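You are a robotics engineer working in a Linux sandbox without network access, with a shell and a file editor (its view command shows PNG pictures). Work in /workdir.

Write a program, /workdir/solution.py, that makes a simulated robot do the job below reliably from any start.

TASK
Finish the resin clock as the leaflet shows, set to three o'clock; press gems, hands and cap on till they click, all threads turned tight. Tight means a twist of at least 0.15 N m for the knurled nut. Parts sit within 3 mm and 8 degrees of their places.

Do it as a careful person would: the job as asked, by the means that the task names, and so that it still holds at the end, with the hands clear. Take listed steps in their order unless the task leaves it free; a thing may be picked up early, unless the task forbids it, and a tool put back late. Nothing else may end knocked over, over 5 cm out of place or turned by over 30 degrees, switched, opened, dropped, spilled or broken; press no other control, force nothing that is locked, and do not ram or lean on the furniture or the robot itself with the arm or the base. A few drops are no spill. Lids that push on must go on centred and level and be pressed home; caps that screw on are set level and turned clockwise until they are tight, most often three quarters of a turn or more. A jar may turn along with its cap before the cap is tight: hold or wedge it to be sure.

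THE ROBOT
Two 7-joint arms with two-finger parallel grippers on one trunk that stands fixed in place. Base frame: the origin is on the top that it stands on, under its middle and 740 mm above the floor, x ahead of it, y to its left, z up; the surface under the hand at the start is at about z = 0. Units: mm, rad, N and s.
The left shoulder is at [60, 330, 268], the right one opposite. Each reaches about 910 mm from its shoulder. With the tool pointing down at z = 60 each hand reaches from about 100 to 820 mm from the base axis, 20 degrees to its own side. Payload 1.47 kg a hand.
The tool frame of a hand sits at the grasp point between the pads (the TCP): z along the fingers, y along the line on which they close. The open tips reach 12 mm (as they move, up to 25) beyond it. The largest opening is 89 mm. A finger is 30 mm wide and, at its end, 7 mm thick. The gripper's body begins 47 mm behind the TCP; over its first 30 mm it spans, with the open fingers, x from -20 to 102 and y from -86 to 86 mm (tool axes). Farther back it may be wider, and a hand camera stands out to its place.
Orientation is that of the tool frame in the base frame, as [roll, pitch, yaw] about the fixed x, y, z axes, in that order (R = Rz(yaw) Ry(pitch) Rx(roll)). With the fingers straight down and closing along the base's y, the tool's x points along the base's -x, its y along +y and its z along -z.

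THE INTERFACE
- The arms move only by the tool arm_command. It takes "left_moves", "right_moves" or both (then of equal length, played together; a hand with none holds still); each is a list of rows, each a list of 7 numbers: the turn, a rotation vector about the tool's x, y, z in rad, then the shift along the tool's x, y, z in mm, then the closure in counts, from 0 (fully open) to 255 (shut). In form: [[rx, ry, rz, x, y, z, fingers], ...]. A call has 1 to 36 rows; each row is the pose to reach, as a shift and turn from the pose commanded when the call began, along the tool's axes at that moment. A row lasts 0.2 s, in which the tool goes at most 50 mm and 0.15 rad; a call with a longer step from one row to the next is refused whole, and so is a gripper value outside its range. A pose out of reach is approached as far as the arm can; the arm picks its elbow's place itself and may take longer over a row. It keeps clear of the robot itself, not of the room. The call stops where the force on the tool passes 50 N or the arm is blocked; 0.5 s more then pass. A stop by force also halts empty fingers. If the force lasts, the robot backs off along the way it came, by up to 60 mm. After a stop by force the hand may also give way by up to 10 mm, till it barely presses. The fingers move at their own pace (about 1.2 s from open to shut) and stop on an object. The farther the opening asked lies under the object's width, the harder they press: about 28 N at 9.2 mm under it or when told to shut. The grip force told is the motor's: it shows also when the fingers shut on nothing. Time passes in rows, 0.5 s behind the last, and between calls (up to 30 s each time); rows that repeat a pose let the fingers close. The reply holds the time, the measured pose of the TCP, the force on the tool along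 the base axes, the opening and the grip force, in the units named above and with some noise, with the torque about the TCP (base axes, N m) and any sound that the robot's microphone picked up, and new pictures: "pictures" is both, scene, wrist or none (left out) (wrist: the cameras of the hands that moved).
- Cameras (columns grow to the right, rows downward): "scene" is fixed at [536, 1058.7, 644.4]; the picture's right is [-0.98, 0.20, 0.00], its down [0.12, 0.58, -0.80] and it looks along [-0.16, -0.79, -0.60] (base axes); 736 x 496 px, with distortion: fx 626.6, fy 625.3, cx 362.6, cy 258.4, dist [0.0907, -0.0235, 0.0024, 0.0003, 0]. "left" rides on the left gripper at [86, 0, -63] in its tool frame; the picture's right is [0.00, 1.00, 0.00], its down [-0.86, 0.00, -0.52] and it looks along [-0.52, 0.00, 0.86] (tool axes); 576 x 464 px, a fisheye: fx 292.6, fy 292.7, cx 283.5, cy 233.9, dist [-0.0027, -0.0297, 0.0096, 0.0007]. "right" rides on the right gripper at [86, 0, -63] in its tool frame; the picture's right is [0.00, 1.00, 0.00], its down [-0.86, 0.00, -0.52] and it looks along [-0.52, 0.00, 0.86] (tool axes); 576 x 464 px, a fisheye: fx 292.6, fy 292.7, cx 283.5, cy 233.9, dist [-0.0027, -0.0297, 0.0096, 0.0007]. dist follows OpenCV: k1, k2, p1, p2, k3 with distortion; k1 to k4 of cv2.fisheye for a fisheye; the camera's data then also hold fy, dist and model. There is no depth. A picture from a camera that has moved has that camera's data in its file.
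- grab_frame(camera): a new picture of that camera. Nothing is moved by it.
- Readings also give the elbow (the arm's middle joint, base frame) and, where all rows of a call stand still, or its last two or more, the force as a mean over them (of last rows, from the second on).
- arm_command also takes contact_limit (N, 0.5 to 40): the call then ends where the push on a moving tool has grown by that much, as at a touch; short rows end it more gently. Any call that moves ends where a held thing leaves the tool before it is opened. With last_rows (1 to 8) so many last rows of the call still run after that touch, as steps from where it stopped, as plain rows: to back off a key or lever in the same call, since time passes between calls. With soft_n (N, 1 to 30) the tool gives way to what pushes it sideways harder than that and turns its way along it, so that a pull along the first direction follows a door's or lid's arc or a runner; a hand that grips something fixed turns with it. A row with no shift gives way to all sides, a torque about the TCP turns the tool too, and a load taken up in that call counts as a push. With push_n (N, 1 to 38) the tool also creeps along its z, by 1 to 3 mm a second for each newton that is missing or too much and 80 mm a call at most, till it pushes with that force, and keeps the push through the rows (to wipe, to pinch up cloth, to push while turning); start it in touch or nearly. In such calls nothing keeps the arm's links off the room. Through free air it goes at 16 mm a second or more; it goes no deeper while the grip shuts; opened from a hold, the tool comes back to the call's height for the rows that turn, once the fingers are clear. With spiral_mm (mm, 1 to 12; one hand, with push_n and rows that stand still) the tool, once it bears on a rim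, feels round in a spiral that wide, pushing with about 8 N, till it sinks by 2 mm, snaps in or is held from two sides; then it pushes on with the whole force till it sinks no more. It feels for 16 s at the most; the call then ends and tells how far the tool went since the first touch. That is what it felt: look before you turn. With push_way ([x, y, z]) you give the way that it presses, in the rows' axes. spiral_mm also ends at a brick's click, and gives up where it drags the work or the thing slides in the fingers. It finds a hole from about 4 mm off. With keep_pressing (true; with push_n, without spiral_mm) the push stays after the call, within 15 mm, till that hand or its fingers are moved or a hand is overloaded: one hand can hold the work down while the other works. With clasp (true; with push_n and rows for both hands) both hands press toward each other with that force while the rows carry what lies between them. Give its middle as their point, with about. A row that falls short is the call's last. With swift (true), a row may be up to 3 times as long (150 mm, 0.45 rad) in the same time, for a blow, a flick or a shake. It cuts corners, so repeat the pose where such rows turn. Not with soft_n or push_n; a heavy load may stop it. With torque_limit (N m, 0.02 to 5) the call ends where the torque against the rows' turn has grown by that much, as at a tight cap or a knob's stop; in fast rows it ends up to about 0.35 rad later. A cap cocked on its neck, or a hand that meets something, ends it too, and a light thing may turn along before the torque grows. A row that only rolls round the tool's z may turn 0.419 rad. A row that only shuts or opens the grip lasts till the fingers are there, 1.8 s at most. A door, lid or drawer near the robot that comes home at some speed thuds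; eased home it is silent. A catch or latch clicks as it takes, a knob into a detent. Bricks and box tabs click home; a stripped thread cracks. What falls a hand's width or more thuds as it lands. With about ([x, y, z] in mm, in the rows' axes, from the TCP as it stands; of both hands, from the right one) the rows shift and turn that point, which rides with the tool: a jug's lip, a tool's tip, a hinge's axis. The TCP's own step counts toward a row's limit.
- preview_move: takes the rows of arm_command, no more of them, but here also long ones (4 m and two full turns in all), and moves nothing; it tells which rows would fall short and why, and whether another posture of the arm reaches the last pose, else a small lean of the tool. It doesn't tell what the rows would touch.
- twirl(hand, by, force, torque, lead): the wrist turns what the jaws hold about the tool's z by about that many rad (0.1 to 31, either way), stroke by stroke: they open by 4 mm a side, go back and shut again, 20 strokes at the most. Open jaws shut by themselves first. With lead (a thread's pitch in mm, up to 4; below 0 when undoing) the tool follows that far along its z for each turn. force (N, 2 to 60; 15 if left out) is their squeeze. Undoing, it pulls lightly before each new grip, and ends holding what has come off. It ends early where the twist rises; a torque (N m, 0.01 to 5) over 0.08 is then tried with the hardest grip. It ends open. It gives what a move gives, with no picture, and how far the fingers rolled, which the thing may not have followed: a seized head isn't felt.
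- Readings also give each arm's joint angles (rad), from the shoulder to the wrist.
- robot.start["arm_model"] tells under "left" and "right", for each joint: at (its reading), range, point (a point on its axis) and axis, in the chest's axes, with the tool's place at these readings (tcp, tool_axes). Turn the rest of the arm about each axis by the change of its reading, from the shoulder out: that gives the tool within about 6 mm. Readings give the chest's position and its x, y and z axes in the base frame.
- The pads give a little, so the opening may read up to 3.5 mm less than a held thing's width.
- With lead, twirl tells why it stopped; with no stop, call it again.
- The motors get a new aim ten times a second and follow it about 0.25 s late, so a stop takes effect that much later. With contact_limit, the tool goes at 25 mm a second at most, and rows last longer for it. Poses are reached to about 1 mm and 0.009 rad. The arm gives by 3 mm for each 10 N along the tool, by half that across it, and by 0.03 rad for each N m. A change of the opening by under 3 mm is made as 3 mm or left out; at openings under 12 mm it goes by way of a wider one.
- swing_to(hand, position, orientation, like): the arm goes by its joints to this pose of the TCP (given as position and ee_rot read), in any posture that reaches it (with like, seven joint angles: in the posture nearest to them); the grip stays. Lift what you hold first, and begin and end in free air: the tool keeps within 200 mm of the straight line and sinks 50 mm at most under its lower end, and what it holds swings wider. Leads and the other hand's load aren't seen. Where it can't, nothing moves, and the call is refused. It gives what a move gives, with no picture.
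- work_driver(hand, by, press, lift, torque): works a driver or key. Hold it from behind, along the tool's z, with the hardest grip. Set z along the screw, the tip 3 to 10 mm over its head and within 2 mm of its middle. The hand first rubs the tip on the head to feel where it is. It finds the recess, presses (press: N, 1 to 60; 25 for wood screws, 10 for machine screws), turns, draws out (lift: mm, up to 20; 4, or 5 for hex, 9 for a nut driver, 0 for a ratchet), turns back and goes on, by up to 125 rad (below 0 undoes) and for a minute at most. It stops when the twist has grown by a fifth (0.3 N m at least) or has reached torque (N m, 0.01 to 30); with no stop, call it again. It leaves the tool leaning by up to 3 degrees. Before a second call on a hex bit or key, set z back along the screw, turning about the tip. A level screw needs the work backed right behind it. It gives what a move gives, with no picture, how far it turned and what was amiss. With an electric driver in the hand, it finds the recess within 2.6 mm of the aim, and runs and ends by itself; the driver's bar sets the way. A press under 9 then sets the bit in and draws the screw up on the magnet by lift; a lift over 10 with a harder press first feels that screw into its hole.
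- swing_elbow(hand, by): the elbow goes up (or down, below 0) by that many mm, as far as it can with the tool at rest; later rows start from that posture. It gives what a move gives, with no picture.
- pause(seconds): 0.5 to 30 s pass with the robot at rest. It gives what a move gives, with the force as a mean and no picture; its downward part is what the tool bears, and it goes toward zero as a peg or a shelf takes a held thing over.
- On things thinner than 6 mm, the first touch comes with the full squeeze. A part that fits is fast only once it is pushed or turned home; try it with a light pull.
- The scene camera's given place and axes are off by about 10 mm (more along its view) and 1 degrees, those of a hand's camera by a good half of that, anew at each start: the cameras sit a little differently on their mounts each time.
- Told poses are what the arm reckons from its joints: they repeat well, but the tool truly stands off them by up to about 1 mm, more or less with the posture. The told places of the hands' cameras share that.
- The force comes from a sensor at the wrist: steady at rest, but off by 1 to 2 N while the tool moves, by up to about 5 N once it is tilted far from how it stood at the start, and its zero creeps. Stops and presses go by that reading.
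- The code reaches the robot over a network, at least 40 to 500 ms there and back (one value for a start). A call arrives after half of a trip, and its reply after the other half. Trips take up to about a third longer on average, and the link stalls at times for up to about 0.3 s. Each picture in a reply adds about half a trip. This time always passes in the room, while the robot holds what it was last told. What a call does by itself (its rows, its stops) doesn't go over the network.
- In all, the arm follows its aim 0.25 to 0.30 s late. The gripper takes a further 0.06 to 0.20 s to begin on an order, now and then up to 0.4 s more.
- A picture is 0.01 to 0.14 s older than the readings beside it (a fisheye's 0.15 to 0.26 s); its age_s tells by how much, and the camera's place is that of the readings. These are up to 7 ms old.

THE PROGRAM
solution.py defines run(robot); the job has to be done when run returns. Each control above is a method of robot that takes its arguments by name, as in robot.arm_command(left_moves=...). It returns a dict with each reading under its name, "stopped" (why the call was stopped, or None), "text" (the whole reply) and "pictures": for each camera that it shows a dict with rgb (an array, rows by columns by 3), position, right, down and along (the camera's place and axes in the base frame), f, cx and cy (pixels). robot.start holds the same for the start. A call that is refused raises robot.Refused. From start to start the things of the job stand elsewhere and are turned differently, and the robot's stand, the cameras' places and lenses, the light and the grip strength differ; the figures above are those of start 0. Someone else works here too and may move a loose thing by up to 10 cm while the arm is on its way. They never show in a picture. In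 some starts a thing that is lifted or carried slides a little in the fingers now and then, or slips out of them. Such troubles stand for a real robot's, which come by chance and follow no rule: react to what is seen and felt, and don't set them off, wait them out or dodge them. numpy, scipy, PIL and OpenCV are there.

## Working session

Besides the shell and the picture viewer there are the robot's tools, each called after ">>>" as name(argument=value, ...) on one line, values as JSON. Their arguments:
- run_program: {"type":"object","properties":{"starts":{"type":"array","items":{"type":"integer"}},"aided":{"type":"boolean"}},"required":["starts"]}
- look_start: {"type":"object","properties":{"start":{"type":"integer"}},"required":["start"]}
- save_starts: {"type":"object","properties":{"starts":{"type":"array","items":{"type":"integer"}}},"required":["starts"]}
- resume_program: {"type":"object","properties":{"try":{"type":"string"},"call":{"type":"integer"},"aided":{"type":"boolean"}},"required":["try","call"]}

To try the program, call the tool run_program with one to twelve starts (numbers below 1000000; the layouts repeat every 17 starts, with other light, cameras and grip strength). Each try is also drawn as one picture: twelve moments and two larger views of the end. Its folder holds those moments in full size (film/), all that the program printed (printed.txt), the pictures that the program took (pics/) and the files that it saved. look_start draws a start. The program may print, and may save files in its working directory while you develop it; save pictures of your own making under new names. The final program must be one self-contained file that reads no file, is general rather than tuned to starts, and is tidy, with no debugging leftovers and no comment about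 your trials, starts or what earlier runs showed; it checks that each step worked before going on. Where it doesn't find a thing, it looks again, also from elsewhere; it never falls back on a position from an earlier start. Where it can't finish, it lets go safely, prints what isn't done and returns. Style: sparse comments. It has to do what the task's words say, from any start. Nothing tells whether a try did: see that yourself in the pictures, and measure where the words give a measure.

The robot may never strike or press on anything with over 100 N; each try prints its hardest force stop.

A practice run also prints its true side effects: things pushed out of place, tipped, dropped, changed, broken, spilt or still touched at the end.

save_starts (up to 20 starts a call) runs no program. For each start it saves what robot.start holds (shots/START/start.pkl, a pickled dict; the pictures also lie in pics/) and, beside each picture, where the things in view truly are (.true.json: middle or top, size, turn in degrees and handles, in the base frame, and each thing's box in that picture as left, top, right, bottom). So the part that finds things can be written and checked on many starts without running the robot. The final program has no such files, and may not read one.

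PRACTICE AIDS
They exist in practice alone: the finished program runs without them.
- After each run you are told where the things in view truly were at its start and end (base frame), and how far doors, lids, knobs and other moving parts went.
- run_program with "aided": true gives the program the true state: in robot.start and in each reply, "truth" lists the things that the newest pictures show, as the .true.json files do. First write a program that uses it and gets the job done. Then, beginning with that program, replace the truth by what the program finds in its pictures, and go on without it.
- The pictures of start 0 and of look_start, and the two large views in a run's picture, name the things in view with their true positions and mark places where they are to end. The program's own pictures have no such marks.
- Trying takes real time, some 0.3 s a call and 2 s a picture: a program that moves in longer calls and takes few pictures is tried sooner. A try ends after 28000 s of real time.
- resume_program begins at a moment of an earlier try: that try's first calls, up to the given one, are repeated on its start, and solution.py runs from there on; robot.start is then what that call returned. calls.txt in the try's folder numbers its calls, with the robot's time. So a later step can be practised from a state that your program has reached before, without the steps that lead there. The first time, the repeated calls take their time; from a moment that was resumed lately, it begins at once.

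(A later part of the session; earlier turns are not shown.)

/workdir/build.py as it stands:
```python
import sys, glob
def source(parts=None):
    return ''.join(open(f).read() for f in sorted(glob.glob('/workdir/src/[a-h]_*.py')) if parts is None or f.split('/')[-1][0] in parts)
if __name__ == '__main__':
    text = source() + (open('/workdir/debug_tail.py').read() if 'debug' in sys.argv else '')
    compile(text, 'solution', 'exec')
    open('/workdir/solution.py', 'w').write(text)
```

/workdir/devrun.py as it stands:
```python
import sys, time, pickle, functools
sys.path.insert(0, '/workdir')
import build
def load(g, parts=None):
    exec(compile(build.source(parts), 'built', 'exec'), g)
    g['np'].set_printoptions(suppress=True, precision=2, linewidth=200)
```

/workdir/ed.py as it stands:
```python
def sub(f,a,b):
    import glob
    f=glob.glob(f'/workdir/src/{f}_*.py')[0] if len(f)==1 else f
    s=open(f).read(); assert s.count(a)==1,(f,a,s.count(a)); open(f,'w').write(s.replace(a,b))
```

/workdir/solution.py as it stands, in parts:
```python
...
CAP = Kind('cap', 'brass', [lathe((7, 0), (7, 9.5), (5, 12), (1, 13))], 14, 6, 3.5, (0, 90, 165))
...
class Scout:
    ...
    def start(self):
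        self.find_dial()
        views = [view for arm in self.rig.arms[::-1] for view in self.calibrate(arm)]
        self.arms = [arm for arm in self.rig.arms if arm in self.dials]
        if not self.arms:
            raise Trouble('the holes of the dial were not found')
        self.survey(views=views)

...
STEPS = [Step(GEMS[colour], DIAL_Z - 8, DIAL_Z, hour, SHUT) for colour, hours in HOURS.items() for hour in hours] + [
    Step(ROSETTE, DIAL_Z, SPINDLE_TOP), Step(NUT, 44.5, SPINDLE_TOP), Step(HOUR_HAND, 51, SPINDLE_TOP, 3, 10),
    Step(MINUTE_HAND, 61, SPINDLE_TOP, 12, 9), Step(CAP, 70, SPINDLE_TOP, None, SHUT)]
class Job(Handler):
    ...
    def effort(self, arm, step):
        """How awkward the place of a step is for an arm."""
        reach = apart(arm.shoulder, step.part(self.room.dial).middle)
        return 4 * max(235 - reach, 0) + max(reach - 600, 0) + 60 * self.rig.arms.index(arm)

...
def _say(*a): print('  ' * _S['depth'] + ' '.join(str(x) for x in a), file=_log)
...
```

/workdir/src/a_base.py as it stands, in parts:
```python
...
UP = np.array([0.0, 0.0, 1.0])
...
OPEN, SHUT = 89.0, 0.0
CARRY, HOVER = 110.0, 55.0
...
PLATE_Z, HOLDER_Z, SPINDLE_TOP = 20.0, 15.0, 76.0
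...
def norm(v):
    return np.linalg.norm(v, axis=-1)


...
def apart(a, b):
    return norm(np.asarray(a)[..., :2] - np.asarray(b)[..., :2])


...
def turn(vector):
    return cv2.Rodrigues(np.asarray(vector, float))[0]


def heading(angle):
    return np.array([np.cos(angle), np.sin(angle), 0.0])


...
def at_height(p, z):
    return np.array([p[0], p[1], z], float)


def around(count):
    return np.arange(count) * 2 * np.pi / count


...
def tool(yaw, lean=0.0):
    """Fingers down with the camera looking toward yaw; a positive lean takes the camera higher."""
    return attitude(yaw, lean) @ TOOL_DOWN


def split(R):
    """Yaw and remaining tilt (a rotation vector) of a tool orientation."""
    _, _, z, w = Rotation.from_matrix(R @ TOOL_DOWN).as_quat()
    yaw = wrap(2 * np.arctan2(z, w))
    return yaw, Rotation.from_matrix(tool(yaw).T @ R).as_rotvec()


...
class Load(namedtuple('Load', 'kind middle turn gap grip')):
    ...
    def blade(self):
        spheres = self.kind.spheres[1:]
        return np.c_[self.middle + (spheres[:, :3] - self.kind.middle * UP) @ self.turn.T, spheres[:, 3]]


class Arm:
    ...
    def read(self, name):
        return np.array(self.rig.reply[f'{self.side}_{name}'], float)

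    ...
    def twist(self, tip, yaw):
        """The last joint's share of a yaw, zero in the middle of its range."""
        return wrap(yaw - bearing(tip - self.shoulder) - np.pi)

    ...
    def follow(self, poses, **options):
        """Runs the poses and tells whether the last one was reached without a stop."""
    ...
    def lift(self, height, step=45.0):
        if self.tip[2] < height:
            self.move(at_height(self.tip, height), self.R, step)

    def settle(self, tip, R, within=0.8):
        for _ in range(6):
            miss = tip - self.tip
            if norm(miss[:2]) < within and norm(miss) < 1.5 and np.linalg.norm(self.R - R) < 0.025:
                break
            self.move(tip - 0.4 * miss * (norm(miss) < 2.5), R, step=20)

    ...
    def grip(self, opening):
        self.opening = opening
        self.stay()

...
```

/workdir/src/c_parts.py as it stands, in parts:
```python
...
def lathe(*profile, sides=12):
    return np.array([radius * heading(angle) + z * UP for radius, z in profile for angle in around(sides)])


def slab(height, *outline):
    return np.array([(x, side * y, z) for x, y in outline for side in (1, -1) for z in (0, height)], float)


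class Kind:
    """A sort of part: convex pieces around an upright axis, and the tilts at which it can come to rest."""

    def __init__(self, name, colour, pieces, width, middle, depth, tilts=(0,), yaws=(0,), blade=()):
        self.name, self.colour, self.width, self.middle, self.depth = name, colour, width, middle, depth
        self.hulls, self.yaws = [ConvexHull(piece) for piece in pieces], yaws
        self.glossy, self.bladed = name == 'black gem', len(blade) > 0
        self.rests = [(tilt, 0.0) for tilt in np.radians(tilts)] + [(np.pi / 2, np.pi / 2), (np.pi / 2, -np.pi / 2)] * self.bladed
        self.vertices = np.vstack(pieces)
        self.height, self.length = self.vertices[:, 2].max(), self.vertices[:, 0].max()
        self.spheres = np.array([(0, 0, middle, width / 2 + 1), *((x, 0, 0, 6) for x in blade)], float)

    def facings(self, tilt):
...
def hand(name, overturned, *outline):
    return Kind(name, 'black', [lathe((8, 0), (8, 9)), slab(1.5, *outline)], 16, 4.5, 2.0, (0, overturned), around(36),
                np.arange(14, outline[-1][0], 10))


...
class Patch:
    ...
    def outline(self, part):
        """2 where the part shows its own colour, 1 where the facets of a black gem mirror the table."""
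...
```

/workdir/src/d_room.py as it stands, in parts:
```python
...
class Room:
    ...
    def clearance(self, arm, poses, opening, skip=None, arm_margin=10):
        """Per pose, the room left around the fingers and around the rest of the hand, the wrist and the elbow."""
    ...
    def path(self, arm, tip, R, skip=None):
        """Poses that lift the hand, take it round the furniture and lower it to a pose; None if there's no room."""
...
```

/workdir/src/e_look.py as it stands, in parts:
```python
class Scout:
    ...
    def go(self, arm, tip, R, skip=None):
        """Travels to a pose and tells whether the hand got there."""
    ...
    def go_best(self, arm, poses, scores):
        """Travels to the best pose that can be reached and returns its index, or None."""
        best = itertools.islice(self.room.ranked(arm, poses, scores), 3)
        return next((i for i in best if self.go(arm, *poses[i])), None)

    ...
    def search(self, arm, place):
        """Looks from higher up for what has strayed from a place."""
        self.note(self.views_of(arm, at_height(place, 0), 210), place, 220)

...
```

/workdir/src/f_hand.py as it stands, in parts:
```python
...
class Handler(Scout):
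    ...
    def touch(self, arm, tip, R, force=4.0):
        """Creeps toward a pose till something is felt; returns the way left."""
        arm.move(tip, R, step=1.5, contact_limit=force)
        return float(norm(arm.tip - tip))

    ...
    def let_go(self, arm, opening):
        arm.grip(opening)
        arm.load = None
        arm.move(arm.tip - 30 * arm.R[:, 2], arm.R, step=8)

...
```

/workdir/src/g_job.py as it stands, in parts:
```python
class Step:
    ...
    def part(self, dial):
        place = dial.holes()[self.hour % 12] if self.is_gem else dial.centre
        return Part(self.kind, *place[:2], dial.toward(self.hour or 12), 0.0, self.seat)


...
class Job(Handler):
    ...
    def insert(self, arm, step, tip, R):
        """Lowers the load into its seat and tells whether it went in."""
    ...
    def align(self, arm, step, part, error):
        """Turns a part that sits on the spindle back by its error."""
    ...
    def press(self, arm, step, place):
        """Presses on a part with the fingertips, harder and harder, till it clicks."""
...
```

```bash
cd /workdir; cat src/e_look.py src/f_hand.py
```

```text
class Scout:
    """Moves the hands through free air and keeps track of where things are."""

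    def __init__(self, rig):
        self.rig, self.room, self.arms = rig, None, []
        self.parked, self.dials = set(), {}

    def go(self, arm, tip, R, skip=None):
        """Travels to a pose and tells whether the hand got there."""
        for _ in range(2):
            path = self.room.path(arm, tip, R, skip)
            if path and arm.follow(path):
                return True
            if not path or self.rig.reply['stopped']:
                break
            arm.raise_elbow()
        return norm(arm.tip - tip) < 4 and np.linalg.norm(arm.R - R) < 0.1

    def go_best(self, arm, poses, scores):
        """Travels to the best pose that can be reached and returns its index, or None."""
        best = itertools.islice(self.room.ranked(arm, poses, scores), 3)
        return next((i for i in best if self.go(arm, *poses[i])), None)

    def park(self, arm, lanes):
        """Rests an arm where it is least in the way of the points that the other arm needs."""
        def crowding(pose):
            return np.sum(np.maximum(330 - cdist(arm.spheres(pose)[:, :3], lanes).min(1), 0) ** 2) / 5000

        poses, scores = [], []
        for angle, reach, twist in itertools.product(SIDE[arm.side] * np.radians(np.arange(-60, 141, 10)), (280, 400), (-1.5, 0, 1.5)):
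            poses.append((at_height(arm.shoulder + reach * heading(angle), 290), tool(angle + np.pi + twist)))
            scores.append(-crowding(poses[-1]) - 2 * abs(angle) - abs(twist))
        scores = np.where(np.minimum(*self.room.clearance(arm, poses, OPEN)) > 35, scores, -np.inf)
        if arm not in self.parked or -crowding(None) < scores.max() - 6:
            self.straighten(arm)
            self.go_best(arm, poses, scores - scores.max())
            arm.raise_elbow(30)
            self.parked.add(arm)

    def straighten(self, arm):
        """Brings an arm that has wound itself up back to a plain posture, high over the dial."""
        if arm.wound():
            out = bearing(self.room.dial.centre - arm.shoulder)
            twist = np.clip(arm.twist(arm.tip, split(arm.R)[0]), -2, 2)
            self.go(arm, at_height(arm.shoulder + 380 * heading(out), 240), tool(out + np.pi + twist))
            if arm.wound():
                arm.lift(200)
                arm.unwind()

    def use(self, arm, *places):
        """Readies an arm for work at some places and takes the other one out of its way."""
        lanes = np.vstack([arm.spheres((at_height(place, 60), TOOL_DOWN))[:, :3] for place in (*places, self.room.dial.centre)])
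        for other in self.rig.arms:
            if other is not arm:
                self.park(other, lanes)
        self.parked.discard(arm)
        self.straighten(arm)

    def look_at(self, arm, point, distance, unlike=(), slant=0.0):
        poses, scores = self.room.vantages(arm, point, distance, unlike, slant)
        return None if self.go_best(arm, poses, scores) is None else arm.look()

    def look_closely(self, arm, point, unlike=()):
        arm.opening = OPEN
        return self.look_at(arm, point, 55, unlike, slant=-0.2) or self.look_at(arm, point, 110, unlike)

    def find_dial(self):
        views = [View(picture) for picture in self.rig.robot.start['pictures'].values()]
        dial = rough_dial(views)
        for arm in self.rig.arms:
            arm.move(at_height(arm.tip, 320), arm.R)
        for arm, swing in itertools.product(self.rig.arms, (0.0, 1.5, -1.5)):
            if dial is None:
                arm.move(np.array([300, 200 * SIDE[arm.side], 320]), tool(np.pi + swing))
                views.append(arm.look())
                dial = rough_dial(views)
        if dial is None:
            raise Trouble('the dial was not found')
        self.room = Room(self.rig.arms, dial)
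        self.rig.arms.sort(key=lambda arm: apart(arm.shoulder, dial.centre))

    def calibrate(self, arm):
        """Finds the mount and the colour cast of the arm's camera and returns the views taken for it."""
        self.use(arm)
        dial, views = self.room.dial, []
        out = bearing(dial.centre - arm.shoulder)
        middle = arm.shoulder + np.clip(apart(dial.centre, arm.shoulder), 300, 560) * heading(out)
        for stops in (((2.3, 0, 280), (2.3, 70, 140), (0.8, -70, 140), (-0.8, 70, 140), (-2.3, -70, 140)),
                      ((-1.5, 50, 190), (0, 0, 110), (1.5, -50, 190))):
            for twist, aside, height in stops:
                self.go(arm, at_height(middle + aside * dial.axes[0], height), tool(out + np.pi + twist * SIDE[arm.side]))
                views.append(arm.look())
            result = calibrate(views, dial)
            if result:
                arm.mount, dial = result
                self.dials[arm] = self.room.dial = dial
                views = [View(view.picture, arm.mount) for view in views]
                sky = plane(dial.point(-35, 60, 0), 15, 3.0, DIAL_Z)
                arm.balance = 210 / np.median(np.vstack([view.sample(sky)[view.shows(sky)] for view in views]), 0)
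                return [View(view.picture, arm.mount, arm.balance) for view in views]
        return []

    def start(self):
        self.find_dial()
        views = [view for arm in self.rig.arms[::-1] for view in self.calibrate(arm)]
        self.arms = [arm for arm in self.rig.arms if arm in self.dials]
        if not self.arms:
            raise Trouble('the holes of the dial were not found')
        self.survey(views=views)

    def survey(self, thorough=False, views=()):
        """Looks over the whole table and lists the loose parts anew."""
        places = [(-340, -140), (-320, 130), (0, -200), (330, -140), (330, 120)]
        places += [(-540, 0), (540, 0), (-200, -330), (200, -330), (0, 0), (0, 150)] * thorough
        points, views = [self.room.dial.point(right, up, 0) for right, up in places], list(views)
        arms = self.arms if thorough else self.arms[:1]
        for arm in arms[::-1]:
            mine = [arm.shoulder + np.clip(apart(p, arm.shoulder), 260, 660) * unit(p - arm.shoulder) for p in points
                    if arm is min(arms, key=lambda a: abs(apart(a.shoulder, p) - 480))]
            for point in sorted(mine, key=lambda p: bearing(p - arm.shoulder)):
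                self.use(arm, *mine)
                views += self.views_of(arm, point, 230)
        self.room.find_furniture(views)
        self.room.parts = self.room.spot(views, self.room.dial.point(0, -60, 0), 660 if thorough else 560)

    def views_of(self, arm, point, distance):
        arm.opening, views = OPEN, []
        for _ in range(2):
            views += filter(None, [self.look_at(arm, point, distance, views)])
        return views

    def note(self, views, place, half):
        """Adds what the views show around a place to the list of parts and returns it."""
        seen = [part for part in self.room.spot(views, place, half) if apart(part.middle, place) < half]
        self.room.parts = [old for old in self.room.parts if not any(
            new.kind.colour == old.kind.colour and new.covers(old.middle) for new in seen)] + seen
        return seen

    def search(self, arm, place):
        """Looks from higher up for what has strayed from a place."""
        self.note(self.views_of(arm, at_height(place, 0), 210), place, 220)

    def measure(self, views, part):
        return identify(self.room.without_neighbours(views, part), part.middle, [part.kind], self.room.floors(part.middle))

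    def examine(self, arm, part, first):
        """Adds close views to a first one till it is clear how a part lies; None if it isn't there."""
        views, colour, place, found = [first], part.kind.colour, part.middle, None
        self.room.parts.remove(part)
        while len(views) < 5 and not (found and found.margin > 40):
            view = self.look_closely(arm, place, views)
            if view is None:
                break
            views.append(view)
            if len(views) == 2:
                near = [other for other in self.note(views, place, 60) if other.kind.colour == colour]
                if not near:
                    return None
                part = min(near, key=lambda other: apart(other.middle, place))
                self.room.parts.remove(part)
                place = part.middle
            found = self.measure(views, part)
        found = found or self.measure(views, part)
        if found.plausible():
            self.room.parts.append(found)
            return found
        return None


class Grip:
    """A way to take a part and the change of lean that sets it down as wanted."""

    def __init__(self, part, yaw, lean, across, swing=0.0):
        self.part, self.lean, self.swing = part, lean, swing
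        self.R = tool(yaw, lean)
        rested = Part(part.kind, 0, 0, 0, part.tilt - abs(swing), 0)
        before, after = (height - across * np.sin(a) - 15 * abs(np.sin(a)) - 1.2
                         for height, a in ((part.middle[2] - part.floor, lean), (rested.middle[2], lean + swing)))
        self.depth = min(part.kind.depth, before / np.cos(lean))
        self.fall = max(self.depth * np.cos(lean + swing) - after, 0)
        self.tip = part.middle + self.R @ [-across, 0, self.depth]
        self.score = 5 * (self.depth - part.kind.depth) - 0.8 * abs(across) - 4 * self.fall * (2 if part.kind.height > 15 else 1)
        self.opening = part.kind.width + 10
        spare = before - self.depth * np.cos(lean)
        self.seats = part.tilt == 0 and (lean == 0 or part.kind in GEMS.values() and spare > 3.3)


def plain_grips(part):
    """Grips that keep a part as it lies."""
    for angle, lean, across in itertools.product(around(24), (0, 0.2, -0.2, 0.4, -0.4), (0, 4, -4, 8, -8)):
        if part.kind is ROSETTE:
            if across or abs(wrap(angle, np.pi / 4)) > 0.01:
                continue
            angle += np.pi / 8
        skew = abs(np.sin(angle)) * (part.kind.bladed or np.sin(part.tilt) > 0.01)
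        grip = Grip(part, part.yaw + angle, lean, across)
        grip.score -= 40 * abs(lean) + 12 * (lean != 0) + 8 * (part.tilt == 0 and not grip.seats)
        grip.score -= 30 * skew + 12 * (part.kind.bladed and np.cos(angle) > 0)
        if not (part.kind.bladed and skew > 0.75):
            yield grip


def turning_grips(part):
    """Leaning grips with which a part can be set down upright, or at least on its side or its point."""
    change = part.tilt if part.tilt < 1.65 else 1.74 if part.kind.bladed else part.tilt - np.pi / 2
    for yaw, way, across in itertools.product(part.yaw + around(16 if np.sin(part.tilt) < 0.01 else 1), (1, -1), range(-12, 13)):
        for steep in np.arange(0.3, 1.06, 0.125):
            lean = steep if way > 0 else steep - change
            if -0.7 < steep - change <= 0.2:
                grip = Grip(part, yaw + (way < 0) * np.pi, lean, across, -way * change)
                grip.score += 0.7 * abs(across)
                yield grip


class Handler(Scout):
    """Takes parts and sets them down."""

    def choose(self, arm, grips, variety=0):
        """The best of the grips that leaves room for the fingers and can be reached, or None."""
        grips = [grip for grip in grips if grip.depth > -1 and grip.fall < 9]
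        if not grips:
            return None
        part, poses = grips[0].part, [(grip.tip, grip.R) for grip in grips]
        _, narrow, wide = np.minimum.accumulate([self.room.clearance(arm, poses, part.kind.width + play, part)[0]
                                                    for play in (0, 6, 12)])
        arm.opening = part.kind.width + 12
        fingers, rest = np.maximum(wide, narrow - 1.5), self.room.access(arm, poses, arm.opening, part)
        scores = np.minimum(fingers, 4) * 5 + np.minimum(rest, 20) + [grip.score for grip in grips]
        scores = np.where((fingers > -3) & (rest > 3), scores + variety * self.rig.chance.random(len(grips)), -np.inf)
        for i in self.room.ranked(arm, poses, scores, part, hovering(poses)):
            grips[i].opening = part.kind.width + (12 if wide[i] > min(2, narrow[i] - 1.5) else 6)
            return grips[i]
        return None

    def touch(self, arm, tip, R, force=4.0):
        """Creeps toward a pose till something is felt; returns the way left."""
        arm.move(tip, R, step=1.5, contact_limit=force)
        return float(norm(arm.tip - tip))

    def take(self, arm, grip):
        """Grips a part and lifts it; tells whether the hand holds it."""
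        part, R = grip.part, grip.R
        arm.opening = grip.opening
        if not self.go(arm, grip.tip - HOVER * R[:, 2], R, part):
            return False
        patch = Patch(*self.room.without_neighbours([arm.look()], part), part.middle, part.kind)
        seen = polish(part.shifted(0, 0, 0), [patch], (1.5, 0.7, 0.3))
        if patch.match(seen) < 0.2 or apart(seen.middle, part.middle) > 4:
            return False
        shift = (seen.middle - part.middle) * 0.6
        tip = grip.tip + shift
        if arm.move(tip - 16 * R[:, 2], R, step=10, contact_limit=8):
            arm.settle(tip - 16 * R[:, 2], R)
            if self.touch(arm, tip, R, 5) < 3:
                arm.settle(tip, R)
                arm.grip(SHUT)
                middle = arm.R.T @ (part.middle + shift - arm.tip) * [1, 0, 1]
                arm.load = Load(part.kind, middle, arm.R.T @ part.R, arm.gap, grip)
                self.room.parts.remove(part)
                if 6 < arm.gap < part.kind.width + (6 if part.tilt else 2):
                    arm.move(arm.tip + 25 * UP, R, step=8)
                    return arm.holds()
        self.let_go(arm, grip.opening)
        self.search(arm, part.middle)
        return False

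    def let_go(self, arm, opening):
        arm.grip(opening)
        arm.load = None
        arm.move(arm.tip - 30 * arm.R[:, 2], arm.R, step=8)

    def free_places(self, arm, kind):
        """Places on the bare table with room around them, and how handy each is."""
        main = self.arms[0]
        points = plane(self.room.dial.centre, 560, 35.0, 10).reshape(-1, 3)
        room = self.room.distance(arm, points) - kind.length
        merit = np.minimum(room, 130) / 6 - sum(np.abs(apart(points, a.shoulder) - 490) for a in {arm, main}) / 12
        merit -= sum(np.maximum(330 - apart(points, shoulder), 0) for shoulder in SHOULDER.values()) / 8
        merit = np.where((room > 25) & self.room.on_table(points, 110) & (self.room.floor(points) == 0), merit, -np.inf)
        best = np.argsort(-merit)[:40]
        return points[best], merit[best]

    def set_down(self, arm):
        """Sets the load down in the open, placed well for the next grip."""
        load, main = arm.load, self.arms[0]
        grip, kind = load.grip, load.kind
        parts, poses, scores = [], [], []
        for (place, merit), yaw in itertools.product(zip(*self.free_places(arm, kind)), around(12)):
            R = tool(yaw, grip.lean + grip.swing)
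            axes = R @ load.turn
            tilt = grip.part.tilt - abs(grip.swing)
            parts.append(Part(kind, *place[:2], bearing(axes[:, 2] if np.sin(tilt) > 0.01 else axes[:, 0] * np.cos(tilt)), tilt, 0))
            poses.append((parts[-1].middle + grip.fall * UP - R @ load.middle, R))
            scores.append(merit - self.rig.chance.random())
        room = np.minimum(self.room.clearance(arm, poses, kind.width + 14)[0], self.room.access(arm, poses, kind.width + 14))
        if tilt or kind.bladed:
            flat = kind.bladed and tilt < np.pi / 2
            nexts = [(part.lowered(0.0).middle + 25 * UP, tool(part.yaw + np.pi)) if flat else
                     (part.middle + 25 * UP, tool(part.yaw, 1.05)) for part in parts]
            room = np.minimum(room, self.room.access(main, nexts, kind.width + 12) - 15)
            scores = np.array(scores) - [main.strain(tip, R) + 4 * abs(main.twist(tip, split(R)[0])) for tip, R in nexts]
        entries = [(tip + 20 * UP, R) for tip, R in poses]
        self.straighten(arm)
        for i in self.room.ranked(arm, poses, np.where(room > 0, scores + np.minimum(room, 20), -np.inf), None, entries):
            tip, R = poses[i]
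            if self.go(arm, *entries[i]) and arm.holds():
                arm.settle(tip + 6 * UP, R)
                arm.move(tip - 4 * UP, R, step=0.7, contact_limit=2.5)
                self.room.parts.append(self.lay_flat(arm, parts[i]) if kind.bladed and grip.swing else parts[i])
                return self.let_go(arm, kind.width + 14)
            if not arm.holds():
                return self.recover(arm)
            self.straighten(arm)
        raise Trouble(f'no place to set the {kind.name} down')

    def lay_flat(self, arm, part):
        """Lowers the hub of a hand that stands on its point, so that it pivots in the fingers."""
        yaw, lean = split(arm.R)[0], arm.load.grip.lean + arm.load.grip.swing
        arc = [(part.lowered(s * part.tilt), tool(yaw, s * lean)) for s in np.linspace(0.95, 0.05, 19)]
        arm.follow([(low.middle - R @ arm.load.middle, R) for low, R in arc], contact_limit=20)
        return part.lowered(0.0)

    def topple(self, arm, part, variety):
        """Tips a hand that stands on its edge over with the fingertips, top side up if there's room."""
        ways = [heading(part.yaw + angle) for angle in (0, 0, np.pi, np.pi)]
        poses = [(part.middle + 18 * way + 5 * UP, tool(part.yaw + side * np.pi / 2)) for way, side in zip(ways, (1, -1, 1, -1))]
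        arm.opening = SHUT
        room = np.minimum(self.room.clearance(arm, poses, SHUT, part)[0], self.room.access(arm, poses, SHUT, part))
        scores = np.minimum(room, 10) - [0, 0, 12, 12] + 4 * variety * self.rig.chance.random(4)
        i = self.go_best(arm, hovering(poses), np.where(room > 0, scores, -np.inf))
        if i is not None:
            tip, R = poses[i]
            if self.touch(arm, tip, R) < 3:
                self.touch(arm, tip - 17 * ways[i], R)
            arm.move(arm.tip + 30 * UP, R)
        return i is not None

    def recover(self, arm):
        """Looks for a part that has left the fingers."""
        arm.load = None
        self.search(arm, arm.tip)
```

```bash
cd /workdir; cat src/g_job.py; cat ed.py lg.py
```

```text
class Step:
    """A part's place on the clock: the height of its foot when seated and when it first meets its seat."""

    def __init__(self, kind, seat, entry, hour=None, straddle=None):
        self.kind, self.seat, self.entry, self.hour, self.straddle = kind, seat, entry, hour, straddle
        self.is_gem, self.snaps = kind in GEMS.values(), straddle is not None
        self.name = f'{kind.name} at {hour}' if hour else kind.name

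    def part(self, dial):
        place = dial.holes()[self.hour % 12] if self.is_gem else dial.centre
        return Part(self.kind, *place[:2], dial.toward(self.hour or 12), 0.0, self.seat)


HOURS = {'black': (12, 3, 6, 9), 'red': (1, 2), 'orange': (4, 5), 'purple': (10, 11), 'green': (7, 8)}
STEPS = [Step(GEMS[colour], DIAL_Z - 8, DIAL_Z, hour, SHUT) for colour, hours in HOURS.items() for hour in hours] + [
    Step(ROSETTE, DIAL_Z, SPINDLE_TOP), Step(NUT, 44.5, SPINDLE_TOP), Step(HOUR_HAND, 51, SPINDLE_TOP, 3, 10),
    Step(MINUTE_HAND, 61, SPINDLE_TOP, 12, 9), Step(CAP, 70, SPINDLE_TOP, None, SHUT)]


class Job(Handler):
    def seatings(self, arm, step, middle, turned, lean):
        """Poses that hold a load in its place on the clock, and how good each is."""
        goal = step.part(self.dials[arm])
        held = bearing((tool(0, lean) @ turned)[:, 0])
        yaws = goal.yaw - held + around(1 if step.kind.bladed else 8 if step.kind is ROSETTE else 24)
        poses = [(goal.middle - tool(yaw, lean) @ middle, tool(yaw, lean)) for yaw in yaws]
        room = self.room.clearance(arm, poses, step.kind.width + 12)[1]
        scores = np.minimum(room, 30) - [5 * abs(arm.twist(tip, yaw)) for (tip, _), yaw in zip(poses, yaws)]
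        return poses, np.where(room > 3, scores, -np.inf)

    def candidate(self, kind, tried):
        """The likeliest part of a kind; places that were tried before count against it."""
        for thorough, overdue in ((False, 6), (True, 10)):
            if len(tried) == overdue or not any(part.kind is kind for part in self.room.parts):
                self.survey(thorough)
        parts = [part for part in self.room.parts if part.kind is kind]
        if not parts:
            raise Trouble(f'the {kind.name} was not found')
        return max(parts, key=lambda part: part.match - 0.15 * sum(apart(place, part.middle) < 20 for place in tried))

    def fetch(self, step, part, attempt):
        """One move toward holding a part upright for a step; returns the arm once it does."""
        for arm in self.arms:
            if arm is not self.arms[0] and apart(arm.shoulder, part.middle) > 760:
                continue
            self.use(arm, part.middle, step.part(self.room.dial).middle)
            view = self.look_closely(arm, part.middle)
            if view is None:
                continue
            place, part = part.middle, self.examine(arm, part, view)
            if part is None:
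                return self.search(arm, place)
            if part.kind is not step.kind:
                return None
            if part.spin:
                if self.topple(arm, part, attempt):
                    return None
                continue
            grip = (part.tilt and attempt % 5 < 4 and self.choose(arm, turning_grips(part), attempt)
                    or self.choose(arm, plain_grips(part), attempt))
            if grip:
                break
        else:
            return None
        if not self.take(arm, grip):
            return self.recover(arm) if arm.load else None
        return arm if grip.seats else self.set_down(arm)

    def find_hole(self, arm, hour, R):
        """Where a hole is now, since the dial has play on its stand."""
        expected = self.dials[arm].holes()[hour % 12]
        if self.go(arm, at_height(expected + 30 * heading(split(R)[0]), 75), R):
            view = arm.look()
            spots = view.hit(dark_spots(view, expected, 20), DIAL_Z)
            if len(spots) and apart(spots, expected).min() < 8:
                return spots[apart(spots, expected).argmin()]
        return expected

    def insert(self, arm, step, tip, R):
        """Lowers the load into its seat and tells whether it went in."""
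        above = tip + (step.entry - step.seat + 4) * UP
        if not (self.go(arm, above + 8 * UP, R) and arm.holds()):
            return False
        arm.settle(above, R, 0.5)
        caught, down = tip[2] + min(5, step.entry - step.seat - 2), (R.T @ -UP).tolist()
        for _ in range(3):
            self.touch(arm, at_height(arm.tip, tip[2] - 3), R)
            rim = arm.tip[2]
            for options in ({}, {'spiral_mm': 4}):
                if arm.tip[2] > caught and not self.rig.clicked:
                    arm.stay(3, push_n=10, push_way=down, **options)
            if self.rig.clicked or not caught < arm.tip[2] < rim - 1.5:
                break
        # A hand can't be turned once it has clicked, so it is pressed only after a look.
        if step.snaps and not step.kind.bladed and arm.tip[2] < caught and not self.rig.clicked:
            arm.stay(5, push_n=14, push_way=down)
        return self.rig.clicked or arm.tip[2] < caught

    def inspect(self, arm, step):
        """The part as it is seen to sit on the clock, or None if it isn't there."""
        goal, views = step.part(self.dials[arm]), []
        turns = np.radians(np.arange(-40, 41)) if len(step.kind.yaws) > 1 else [0]
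        for _ in range(3):
            views += filter(None, [self.look_at(arm, goal.middle, 70, views)])
            patches = [Patch(view, goal.middle, step.kind) for view in views]
            if patches:
                centred = max((polish(goal.shifted(0, 0, a), patches, ()) for a in turns), key=lambda part: part.score)
                part = polish(centred, patches, (1.5, 0.7, 0.3))
                if np.mean([patch.match(part) for patch in patches]) > 0.25 and apart(part.middle, goal.middle) < 6:
                    return part.shifted(0, 0, centred.yaw - part.yaw)
        return None

    def align(self, arm, step, part, error):
        """Turns a part that sits on the spindle back by its error."""
        part = Part(step.kind, *self.dials[arm].centre[:2], part.yaw, 0.0, step.seat)
        grip = self.choose(arm, [grip for grip in plain_grips(part) if grip.lean == 0 and apart(grip.tip, part.middle) < 1])
        if grip:
            arm.opening = grip.opening
            if self.go(arm, at_height(grip.tip, SPINDLE_TOP + 15), grip.R):
                arm.settle(grip.tip, grip.R)
                arm.grip(SHUT)
                arm.move(grip.tip, turn(-error * UP) @ arm.R, torque_limit=0.3)
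                self.let_go(arm, grip.opening)

    def press(self, arm, step, place):
        """Presses on a part with the fingertips, harder and harder, till it clicks."""
        top, yaw = at_height(place, step.seat + step.kind.height), split(arm.R)[0]
        above = at_height(top, max(top[2] + 12, step.entry + 6))
        poses = [(above, tool(yaw + angle)) for angle in around(8)]
        arm.opening = step.straddle
        scores = np.minimum(self.room.clearance(arm, poses, 10)[1], 20) - 5 * np.abs(wrap(around(8)))
        if self.go_best(arm, poses, scores) is None:
            return
        R = tool(split(arm.R)[0])
        arm.settle(above, R, 0.9 if step.straddle == SHUT else 0.6)
        self.touch(arm, top - 3 * UP, R)
        for force in (14, 22, 30, 38):
            if not self.rig.clicked:
                arm.stay(5, push_n=force)
        for _ in range(6):
            if not self.rig.clicked and not self.rig.reply['stopped'] and norm(arm.read('wrist_force')) < 45:
                arm.move(arm.tip - UP, arm.R)
        arm.move(at_height(arm.tip, top[2] + 8), R, step=4)
        self.let_go(arm, 30)

    def tighten(self, arm, step, place):
        """Turns the nut down till it is tight, with the fingertips clear of the rosette."""
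        arm.opening, turns = NUT.width + 12, 0
        if not self.go(arm, at_height(place, SPINDLE_TOP + 10), tool(split(arm.R)[0])):
            return False
        for _ in range(12):
            arm.opening = NUT.width + 12
            arm.stay()
            arm.settle(at_height(place, max(step.seat + 2.5 - 0.75 * turns, 43.7)), tool(split(arm.R)[0]))
            reply = self.rig.call('twirl', hand=arm.side, by=2 * np.pi, torque=0.25, lead=0.75)
            turns += reply['fingers rolled'] / (2 * np.pi)
            if 'rose to the torque' in reply['text'] and arm.gap > NUT.width:
                break
        else:
            turns = None
        self.let_go(arm, NUT.width + 12)
        return turns is not None

    def mount(self, arm, step):
        """Puts the load in its place and makes it fast; tells whether that worked."""
        load, goal = arm.load, step.part(self.dials[arm])
        self.straighten(arm)
        poses, scores = self.seatings(arm, step, load.middle, load.turn, load.grip.lean)
        index = next(self.room.ranked(arm, poses, scores), None)
        self.rig.clicked = False
        for attempt in range(0 if index is None else 2):
            tip, R = poses[index]
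            if step.is_gem:
                tip = tip + (self.find_hole(arm, step.hour, R) - goal.middle) * [1, 1, 0]
            if arm.holds() and self.insert(arm, step, tip, R):
                break
            if not arm.holds():
                if step.is_gem or apart(arm.tip, goal.middle) > 60:
                    return self.recover(arm)
                self.let_go(arm, step.kind.width + 12)
                return self.finish(arm, step, goal.middle)
            arm.lift(tip[2] + step.entry - step.seat + 12, step=5)
        else:
            if index is None and arm is self.arms[0]:
                self.arms.reverse()
            return self.set_down(arm)
        place = arm.tip + arm.R @ load.middle
        self.let_go(arm, max(step.kind.width + 12, arm.gap))
        return self.finish(arm, step, place)

    def finish(self, arm, step, place):
        """Checks a part that has been let go of, turns it and makes it fast as needed."""
        goal = step.part(self.dials[arm])
        for attempt in range(7):
            part = self.inspect(arm, step)
            error = wrap(part.yaw - goal.yaw, np.pi / 4 if step.kind is ROSETTE else 2 * np.pi) if part else 0
            if step.snaps and self.rig.clicked:
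                if abs(error) > np.radians(9):
                    break
                return True
            if part is None or step.is_gem and attempt == 3:
                return self.search(arm, place)
            if abs(error) > np.radians(3.5 + 0.5 * attempt):
                self.align(arm, step, part, error)
            elif step.snaps:
                self.press(arm, step, part.middle if attempt else place)
            elif step.kind is ROSETTE or self.tighten(arm, step, place):
                return True
        raise Trouble(f'the {step.name} is on but not fast or not straight')

    def effort(self, arm, step):
        """How awkward the place of a step is for an arm."""
        reach = apart(arm.shoulder, step.part(self.room.dial).middle)
        return 4 * max(235 - reach, 0) + max(reach - 600, 0) + 60 * self.rig.arms.index(arm)

    def work(self, todo):
        self.start()
        while todo:
            step, tried = todo[0], []
            self.arms.sort(key=lambda arm: self.effort(arm, step))
            for attempt in range(14):
                part = self.candidate(step.kind, tried)
                tried.append(part.middle)
                arm = self.fetch(step, part, attempt)
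                if arm and self.mount(arm, step):
                    break
            else:
                raise Trouble(f'the {step.name} would not go on')
            self.room.mounted.append(todo.pop(0).part(self.room.dial))

    def withdraw(self):
        """Lowers what is still held onto what lies below, lets go and lifts the hands clear."""
        for arm in self.rig.arms:
            if arm.holds():
                arm.move(at_height(arm.tip, 0), arm.R, step=4, contact_limit=4)
                self.let_go(arm, arm.gap + 10)
            arm.lift(200)


def run(robot):
    job, todo = Job(Rig(robot)), list(STEPS)
    try:
        job.work(todo)
    except (Trouble, robot.Refused) as trouble:
        print(f'Stopped: {trouble}. Not done: {", ".join(step.name for step in todo)}.')
    job.withdraw()
def sub(f,a,b):
    import glob
    f=glob.glob(f'/workdir/src/{f}_*.py')[0] if len(f)==1 else f
    s=open(f).read(); assert s.count(a)==1,(f,a,s.count(a)); open(f,'w').write(s.replace(a,b))
import sys,re,glob
# lg.py RUN START from to [all]
f=glob.glob(f'runs/{int(sys.argv[1]):03d}_start{sys.argv[2]}/log.txt')[0]
a,b=int(sys.argv[3]),int(sys.argv[4]); full=len(sys.argv)>5
n=0
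for l in open(f):
    m=re.search(r'#(\d+)',l)
    if m: n=int(m.group(1))
    s=l.strip()
    if not a<=n<=b: continue
    if re.match(r'(> (choose|fetch|park|finish|inspect|insert)|< (park None \[|fetch|mount|finish))',s): continue
    if s.startswith('.') and not (full or 'stopped' in s or 'reach' in s): continue
    if 'pictures' in s and full and sys.argv[5]!='pics': continue
    s=re.sub(r' \[\d+s\]','',s); s=re.sub(r'\s+',' ',s).replace('[ ','[').replace(' ]',']').replace("'",'')
    s=s.replace('; the commanded pose is now the measured one','').replace('stopped in row','stop')
    print(s[:200])
```

```bash
cd /workdir; cat exp_hands.py; echo ------; cat hands.py; echo -----; cat exp_drop.py | head -40; ls runs | tail -15
```

```text
def _until(job, step):
    for attempt in range(8):
        arm = job.fetch(step, job.candidate(step.kind, []), attempt)
        if arm: return arm
def _run(robot):
    job = Job(Rig(robot)); job.start(); rng = np.random.default_rng(int(robot.start['left_position'][0]))
    for k in range(8):
        step = STEPS[14 + k % 2]; L = step.kind.length
        _say('=== ROUND', k)
        arm = _until(job, step)
        if not arm: _S.setdefault('events', []).append('FAILED'); continue
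        _S.setdefault('events', []).append(f'|{k}')
        if k >= 6: job.set_down(arm); continue
        if k in (0, 1, 4):
            job.set_down(arm); part = job.room.parts[-1]
            if part.kind is not step.kind: continue
            part = job.examine(arm, part, job.look_closely(arm, part.middle))
            grip = job.choose(arm, [Grip(part, part.yaw + np.pi, 1.05, a) for a in (-11, -12)] + [Grip(part, part.yaw, -0.68, a) for a in (9, 10, 11)])
            if not grip or not job.take(arm, grip): _say('no flip grip'); continue
            R = tool(split(grip.R)[0], grip.lean - np.sign(grip.lean) * 1.85)
            job.go(arm, at_height(arm.tip, L + 12), R)
        else:
            yaw = split(arm.R)[0]
            places, _ = job.free_places(arm, step.kind)
            out = bearing(places[0] - arm.shoulder)
            R = tool(out + np.pi / 2) @ turn([1.0, 0, 0])
            if R[:, 2] @ heading(out) < 0: R = tool(out + np.pi / 2) @ turn([-1.0, 0, 0])
            job.go(arm, at_height(places[0], 60), R)
            arm.move(at_height(places[0], 38), R, step=3, contact_limit=4)
        arm.grip(45); arm.load = None
        arm.move(arm.tip - 40 * arm.R[:, 2], arm.R); arm.move(arm.tip + 40 * UP, arm.R)
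        job.recover(arm)
        _say('   after', [(x['name'], x['centre'], x['yaw'], x['tilt']) for x in _S['truth'] if x['name'] == step.kind.name])
    job.withdraw()
------
import glob,re,sys,numpy as np
for f in sorted(glob.glob('runs/0*/log.txt')):
    if int(f[5:8])<int(sys.argv[1]): continue
    L=open(f).read().split('\n'); out=[]
    for name in ('hour hand','minute hand'):
        seq=[];on=False;force=0
        for l in L:
            s=l.strip()
            if s.startswith('> mount') : on=name in s
            if s.startswith('< mount'): on=False
            if not on: continue
            if s.startswith('! held') or s.startswith('truth'):
                m=re.search(r"\('%s', (?:array\()?\[[^\]]*\]\)?, (-?[\d.]+), (\d+)"%name,s)
                if m: seq.append(('h' if s[0]=='!' else '')+f'{(float(m[1])+22.5)%45-22.5:+.0f}'+('t'+m[2] if int(m[2])>1 else ''))
            if s.startswith('< inspect <'): seq.append('(%+.0f)'%((float(re.search(r'yaw (\d+)',s)[1])+22.5)%45-22.5))
            if s.startswith('> press'): seq.append('P')
            if s.startswith('> align'): seq.append('A')
            if 'snap' in s: seq.append('*'+(re.search(r"push_n': (\d+)",s) or [0,''])[1])
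        out.append(' '.join(seq))
    print(f[5:-8].replace('_start','/'),out[0].ljust(34),'|',out[1])
-----
import sys; sys.path.insert(0, '/workdir')
import devrun, build
exec(compile(build.source()+open('/workdir/debug_tail.py').read(),'b','exec'))
032_start27
032_start28
033_start26
034_start29
034_start30
034_start31
034_start32
034_start33
034_start34
034_start35
034_start36
034_start37
034_start38
034_start39
034_start40
```

```bash
cd /workdir; cp -r src src_v3; cat > /tmp/e1.py <<'EOF'
import sys; sys.path.insert(0,'/workdir')
from ed import sub
# widest place of a blade
sub('c', "def __init__(self, name, colour, pieces, width, middle, depth, tilts=(0,), yaws=(0,), blade=()):",
         "def __init__(self, name, colour, pieces, width, middle, depth, tilts=(0,), yaws=(0,), blade=()):")
sub('c', """        self.glossy, self.bladed = name == 'black gem', len(blade) > 0
""", """        self.blade, self.bladed, self.glossy = blade, len(blade) > 0, name == 'black gem'
""")
sub('c', """        self.spheres = np.array([(0, 0, middle, width / 2 + 1), *((x, 0, 0, 6) for x in blade)], float)
""", """        along = np.arange(14, self.length, 10) if self.bladed else ()
        self.spheres = np.array([(0, 0, middle, width / 2 + 1), *((x, 0, 0, 6) for x in along)], float)
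""")
sub('c', """    return Kind(name, 'black', [lathe((8, 0), (8, 9)), slab(1.5, *outline)], 16, 4.5, 2.0, (0, overturned), around(36),
                np.arange(14, outline[-1][0], 10))
""", """    return Kind(name, 'black', [lathe((8, 0), (8, 9)), slab(1.5, *outline)], 16, 4.5, 2.0, (0, overturned), around(36), outline)
""")
old = open('/workdir/src/g_job.py').read()
a = old.index("    def align(self"); b = old.index("    def press(self")
sub('g', old[a:b], '''    def align(self, arm, step, part, error):
        """Turns a part that sits on the spindle back by its error; a hand is led where its blade is widest."""
        if step.kind.bladed:
            reach, half = step.kind.blade[1]
            width, closed, z, angles = 2 * half, 2 * half + 1, step.seat - 9, around(2)
        else:
            reach, width, closed, z, angles = 0, step.kind.width, SHUT, step.seat + 1.5, around(8) + np.pi / 8
        arm.opening, spoke = width + 14, reach * heading(part.yaw)
        poses = [(at_height(part.middle + spoke, SPINDLE_TOP + 15), tool(part.yaw + angle)) for angle in angles]
        scores = np.minimum(self.room.clearance(arm, poses, arm.opening)[1], 20) - [
            5 * abs(arm.twist(tip, split(R)[0])) for tip, R in poses]
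        i = self.go_best(arm, poses, scores)
        if i is None:
            return
        tip, R = at_height(poses[i][0], z), poses[i][1]
        arm.settle(*poses[i])
        if self.touch(arm, tip, R) < 3:
            arm.grip(closed)
            arcs = [turn(-s * error * UP) for s in np.linspace(0.25, 1, 4)]
            poses = [(tip - spoke + arc @ spoke, arc @ R) for arc in arcs]
            if arm.follow(poses, contact_limit=10):
                arm.settle(*poses[-1], 0.5)
        arm.grip(width + 14)
        arm.lift(SPINDLE_TOP + 15, step=8)

''')
sub('g', "if abs(error) > np.radians(3.5 + 0.5 * attempt):", "if abs(error) > np.radians(2.5 + 0.5 * attempt):")
sub('g', "self.press(arm, step, part.middle if attempt else place)", "self.press(arm, step, part.middle if attempt else (place + part.middle) / 2)")
sub('g', "for attempt in range(14):", "for attempt in range(18):")
# remember grips that failed
sub('f', """    \"\"\"Takes parts and sets them down.\"\"\"

""", """    \"\"\"Takes parts and sets them down.\"\"\"

    def __init__(self, rig):
        super().__init__(rig)
        self.failures = []

""")
sub('f', """        scores = np.where((fingers > -3)""", """        for grip in (grip for by, grip in self.failures if by is arm and apart(grip.tip, part.middle) < 25):
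            scores -= [35 * (norm(R[:, 2] - grip.R[:, 2]) < 0.1) * (1 + (R[:, 0] @ grip.R[:, 0] > 0.9)) for _, R in poses]
        scores = np.where((fingers > -3)""")
sub('f', """        if not self.go(arm, grip.tip - HOVER * R[:, 2], R, part):
            return False
""", """        if not self.go(arm, grip.tip - HOVER * R[:, 2], R, part):
            self.failures.append((arm, grip))
            return False
""")
sub('f', """        self.let_go(arm, grip.opening)
        self.search(arm, part.middle)
""", """        self.failures.append((arm, grip))
        self.let_go(arm, grip.opening)
        self.search(arm, part.middle)
""")
EOF
python3 /tmp/e1.py && python3 build.py debug && python3 lg.py 34 34 0 3000 | grep -n -i -E "take|reach|stop" | head -40
```

```text
28:> take #82 l <grip black gem yaw 300 lean 0.00 swing 0.00 depth 2.0 tip [549.6 105.7 10.5] open 34>
29:< take True
34:. #101 222 l {push_n: 10, spiral_mm: 4} [480.4 125.5 35.7] F [0. 0.2 1.] g 21.9 the left tool went since the first touch: [-1.8, 1.0, -6.2] stop 3 (left hand): it sank and bears again, or is held from
46:> take #124 l <grip black gem yaw 60 lean 0.00 swing 0.00 depth 2.0 tip [397.6 428.4 10.5] open 34>
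47:< take True
63:> take #167 l <grip black gem yaw 60 lean 0.00 swing 0.00 depth 2.0 tip [651.5 557.3 10.5] open 34>
64:< take True
80:> take #205 l <grip black gem yaw 255 lean 0.00 swing 0.00 depth 2.0 tip [749.7 210.9 10.5] open 34>
81:< take True
97:> take #239 l <grip red gem yaw 180 lean 0.00 swing 0.00 depth 2.0 tip [261.4 309.8 10.5] open 30>
98:. #245 555 l {contact_limit: 5} [261.6 309.7 26.3] F [0.7 -0.2 0.] g 30.3 left hand out of reach, approached as far as the arm can: row 3 (row 3: the arm would meet the robots body; short by 4.0 mm an
99:. #246 556 l {contact_limit: 5} [261.6 309.7 26.3] F [0.6 -0.3 -0.1] g 30.3 left hand out of reach, approached as far as the arm can: row 1 (row 1: the arm would meet the robots body; short by 6.0 mm 
100:. #247 557 l {contact_limit: 5} [261.6 309.7 26.3] F [0.7 -0.1 0.] g 30.3 left hand out of reach, approached as far as the arm can: row 1 (row 1: the arm would meet the robots body; short by 7.0 mm an
101:. #248 558 l {contact_limit: 5} [261.6 309.7 26.3] F [0.7 -0.3 -0.1] g 30.3 left hand out of reach, approached as far as the arm can: row 1 (row 1: the arm would meet the robots body; short by 9.0 mm 
102:. #249 560 l {contact_limit: 5} [261.6 309.7 26.3] F [0.6 -0.3 -0.1] g 30.3 left hand out of reach, approached as far as the arm can: row 1 (row 1: the arm would meet the robots body; short by 10.0 mm
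103:. #250 561 l {contact_limit: 5} [261.6 309.7 26.3] F [0.6 -0.2 -0.1] g 30.3 left hand out of reach, approached as far as the arm can: row 1 (row 1: the arm would meet the robots body; short by 12.0 mm
104:. #251 562 l {contact_limit: 5} [261.6 309.7 26.3] F [0.6 -0.3 0.1] g 30.3 left hand out of reach, approached as far as the arm can: row 1 (row 1: the arm would meet the robots body; short by 13.0 mm 
107:< take False
112:> take #267 l <grip red gem yaw 255 lean 0.00 swing 0.00 depth 2.0 tip [739.4 335.8 10.5] open 30>
113:< take True
118:. #290 652 l {push_n: 10, spiral_mm: 4} [441.5 98.8 36.] F [0.3 0.1 1.2] g 18.0 the left tool went since the first touch: [-1.7, 1.3, -5.9] stop 3 (left hand): it sank and bears again, or is held from
130:> take #308 l <grip red gem yaw 180 lean 0.00 swing 0.00 depth 2.0 tip [261.6 309.4 10.5] open 30>
131:. #313 703 l {contact_limit: 5} [262.4 309.2 24.8] F [1.1 -0.1 -0.2] g 29.1 left hand out of reach, approached as far as the arm can: row 3 (row 3: the arm would meet the robots body; short by 3.0 mm 
132:. #314 704 l {contact_limit: 5} [262.4 309.2 24.8] F [1.1 -0.1 -0.2] g 29.1 left hand out of reach, approached as far as the arm can: row 1 (row 1: the arm would meet the robots body; short by 5.0 mm 
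133:. #315 705 l {contact_limit: 5} [262.4 309.2 24.8] F [1. -0.2 -0.1] g 29.1 left hand out of reach, approached as far as the arm can: row 1 (row 1: the arm would meet the robots body; short by 6.0 mm a
134:. #316 706 l {contact_limit: 5} [262.4 309.2 24.8] F [1.1 0. -0.1] g 29.1 left hand out of reach, approached as far as the arm can: row 1 (row 1: the arm would meet the robots body; short by 7.0 mm an
135:. #317 707 l {contact_limit: 5} [262.4 309.2 24.8] F [1.1 -0.2 -0.2] g 29.1 left hand out of reach, approached as far as the arm can: row 1 (row 1: the arm would meet the robots body; short by 9.0 mm 
136:. #318 708 l {contact_limit: 5} [262.4 309.2 24.8] F [1.1 -0.2 -0.2] g 29.1 left hand out of reach, approached as far as the arm can: row 1 (row 1: the arm would meet the robots body; short by 10.0 mm
137:. #319 710 l {contact_limit: 5} [262.4 309.2 24.8] F [1.1 -0.2 -0.2] g 29.1 left hand out of reach, approached as far as the arm can: row 1 (row 1: the arm would meet the robots body; short by 12.0 mm
138:. #320 711 l {contact_limit: 5} [262.4 309.2 24.8] F [1.1 -0.2 -0.2] g 29.1 left hand out of reach, approached as far as the arm can: row 1 (row 1: the arm would meet the robots body; short by 13.0 mm
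141:< take False
146:> take #332 l <grip red gem yaw 180 lean 0.00 swing 0.00 depth 2.0 tip [261.4 309.7 10.5] open 30>
147:. #337 754 l {contact_limit: 5} [262.2 309.3 24.5] F [0.5 -0.2 0.] g 30.0 left hand out of reach, approached as far as the arm can: row 4 (row 4: the arm would meet the robots body; short by 4.0 mm an
148:. #338 755 l {contact_limit: 5} [262.2 309.4 24.5] F [0.5 -0.1 0.1] g 30.0 left hand out of reach, approached as far as the arm can: row 1 (row 1: the arm would meet the robots body; short by 5.0 mm a
149:. #339 756 l {contact_limit: 5} [262.2 309.4 24.5] F [0.5 -0.2 0.1] g 30.0 left hand out of reach, approached as far as the arm can: row 1 (row 1: the arm would meet the robots body; short by 7.0 mm a
150:. #340 757 l {contact_limit: 5} [262.2 309.4 24.5] F [0.6 -0.1 0.] g 30.0 left hand out of reach, approached as far as the arm can: row 1 (row 1: the arm would meet the robots body; short by 8.0 mm an
151:. #341 758 l {contact_limit: 5} [262.2 309.4 24.5] F [0.6 -0.2 0.1] g 30.0 left hand out of reach, approached as far as the arm can: row 1 (row 1: the arm would meet the robots body; short by 10.0 mm 
152:. #342 759 l {contact_limit: 5} [262.2 309.4 24.5] F [0.6 -0.2 0.] g 30.0 left hand out of reach, approached as far as the arm can: row 1 (row 1: the arm would meet the robots body; short by 11.0 mm a
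153:. #343 760 l {contact_limit: 5} [262.2 309.4 24.5] F [0.6 -0.2 0.1] g 30.0 left hand out of reach, approached as far as the arm can: row 1 (row 1: the arm would meet the robots body; short by 13.0 mm 
156:< take False
```

```bash
cd /workdir; cat > /tmp/e2.py <<'EOF'
import sys; sys.path.insert(0,'/workdir')
from ed import sub
sub('g', """                break
        else:
            return None
        if not self.take""", """                break
        else:
            return self.failures.clear()
        if not self.take""")
sub('g', """            self.arms.sort(key=lambda arm: self.effort(arm, step))
""", """            self.arms.sort(key=lambda arm: self.effort(arm, step))
            self.failures.clear()
""")
EOF
python3 /tmp/e2.py; cat > exp_align.py <<'EOF'

STEPS[:] = [STEPS[12], STEPS[14], STEPS[15], STEPS[16]]
_seatings = Job.seatings
def _st(self, arm, step, middle, turned, lean):
    off = np.radians(np.random.default_rng(int(self.rig.robot.start['left_position'][0]) + len(step.name)).choice([-20, -12, -6, 6, 12, 20]))
    _say('offset', np.degrees(off))
    return _seatings(self, arm, step, middle, turned @ turn(off * UP) if step.kind is not CAP else turned, lean)
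Job.seatings = _st
EOF
python3 build.py debug; cat exp_align.py >> solution.py; python3 -c "import ast;ast.parse(open('solution.py').read())"
```

```text
(no output)
```

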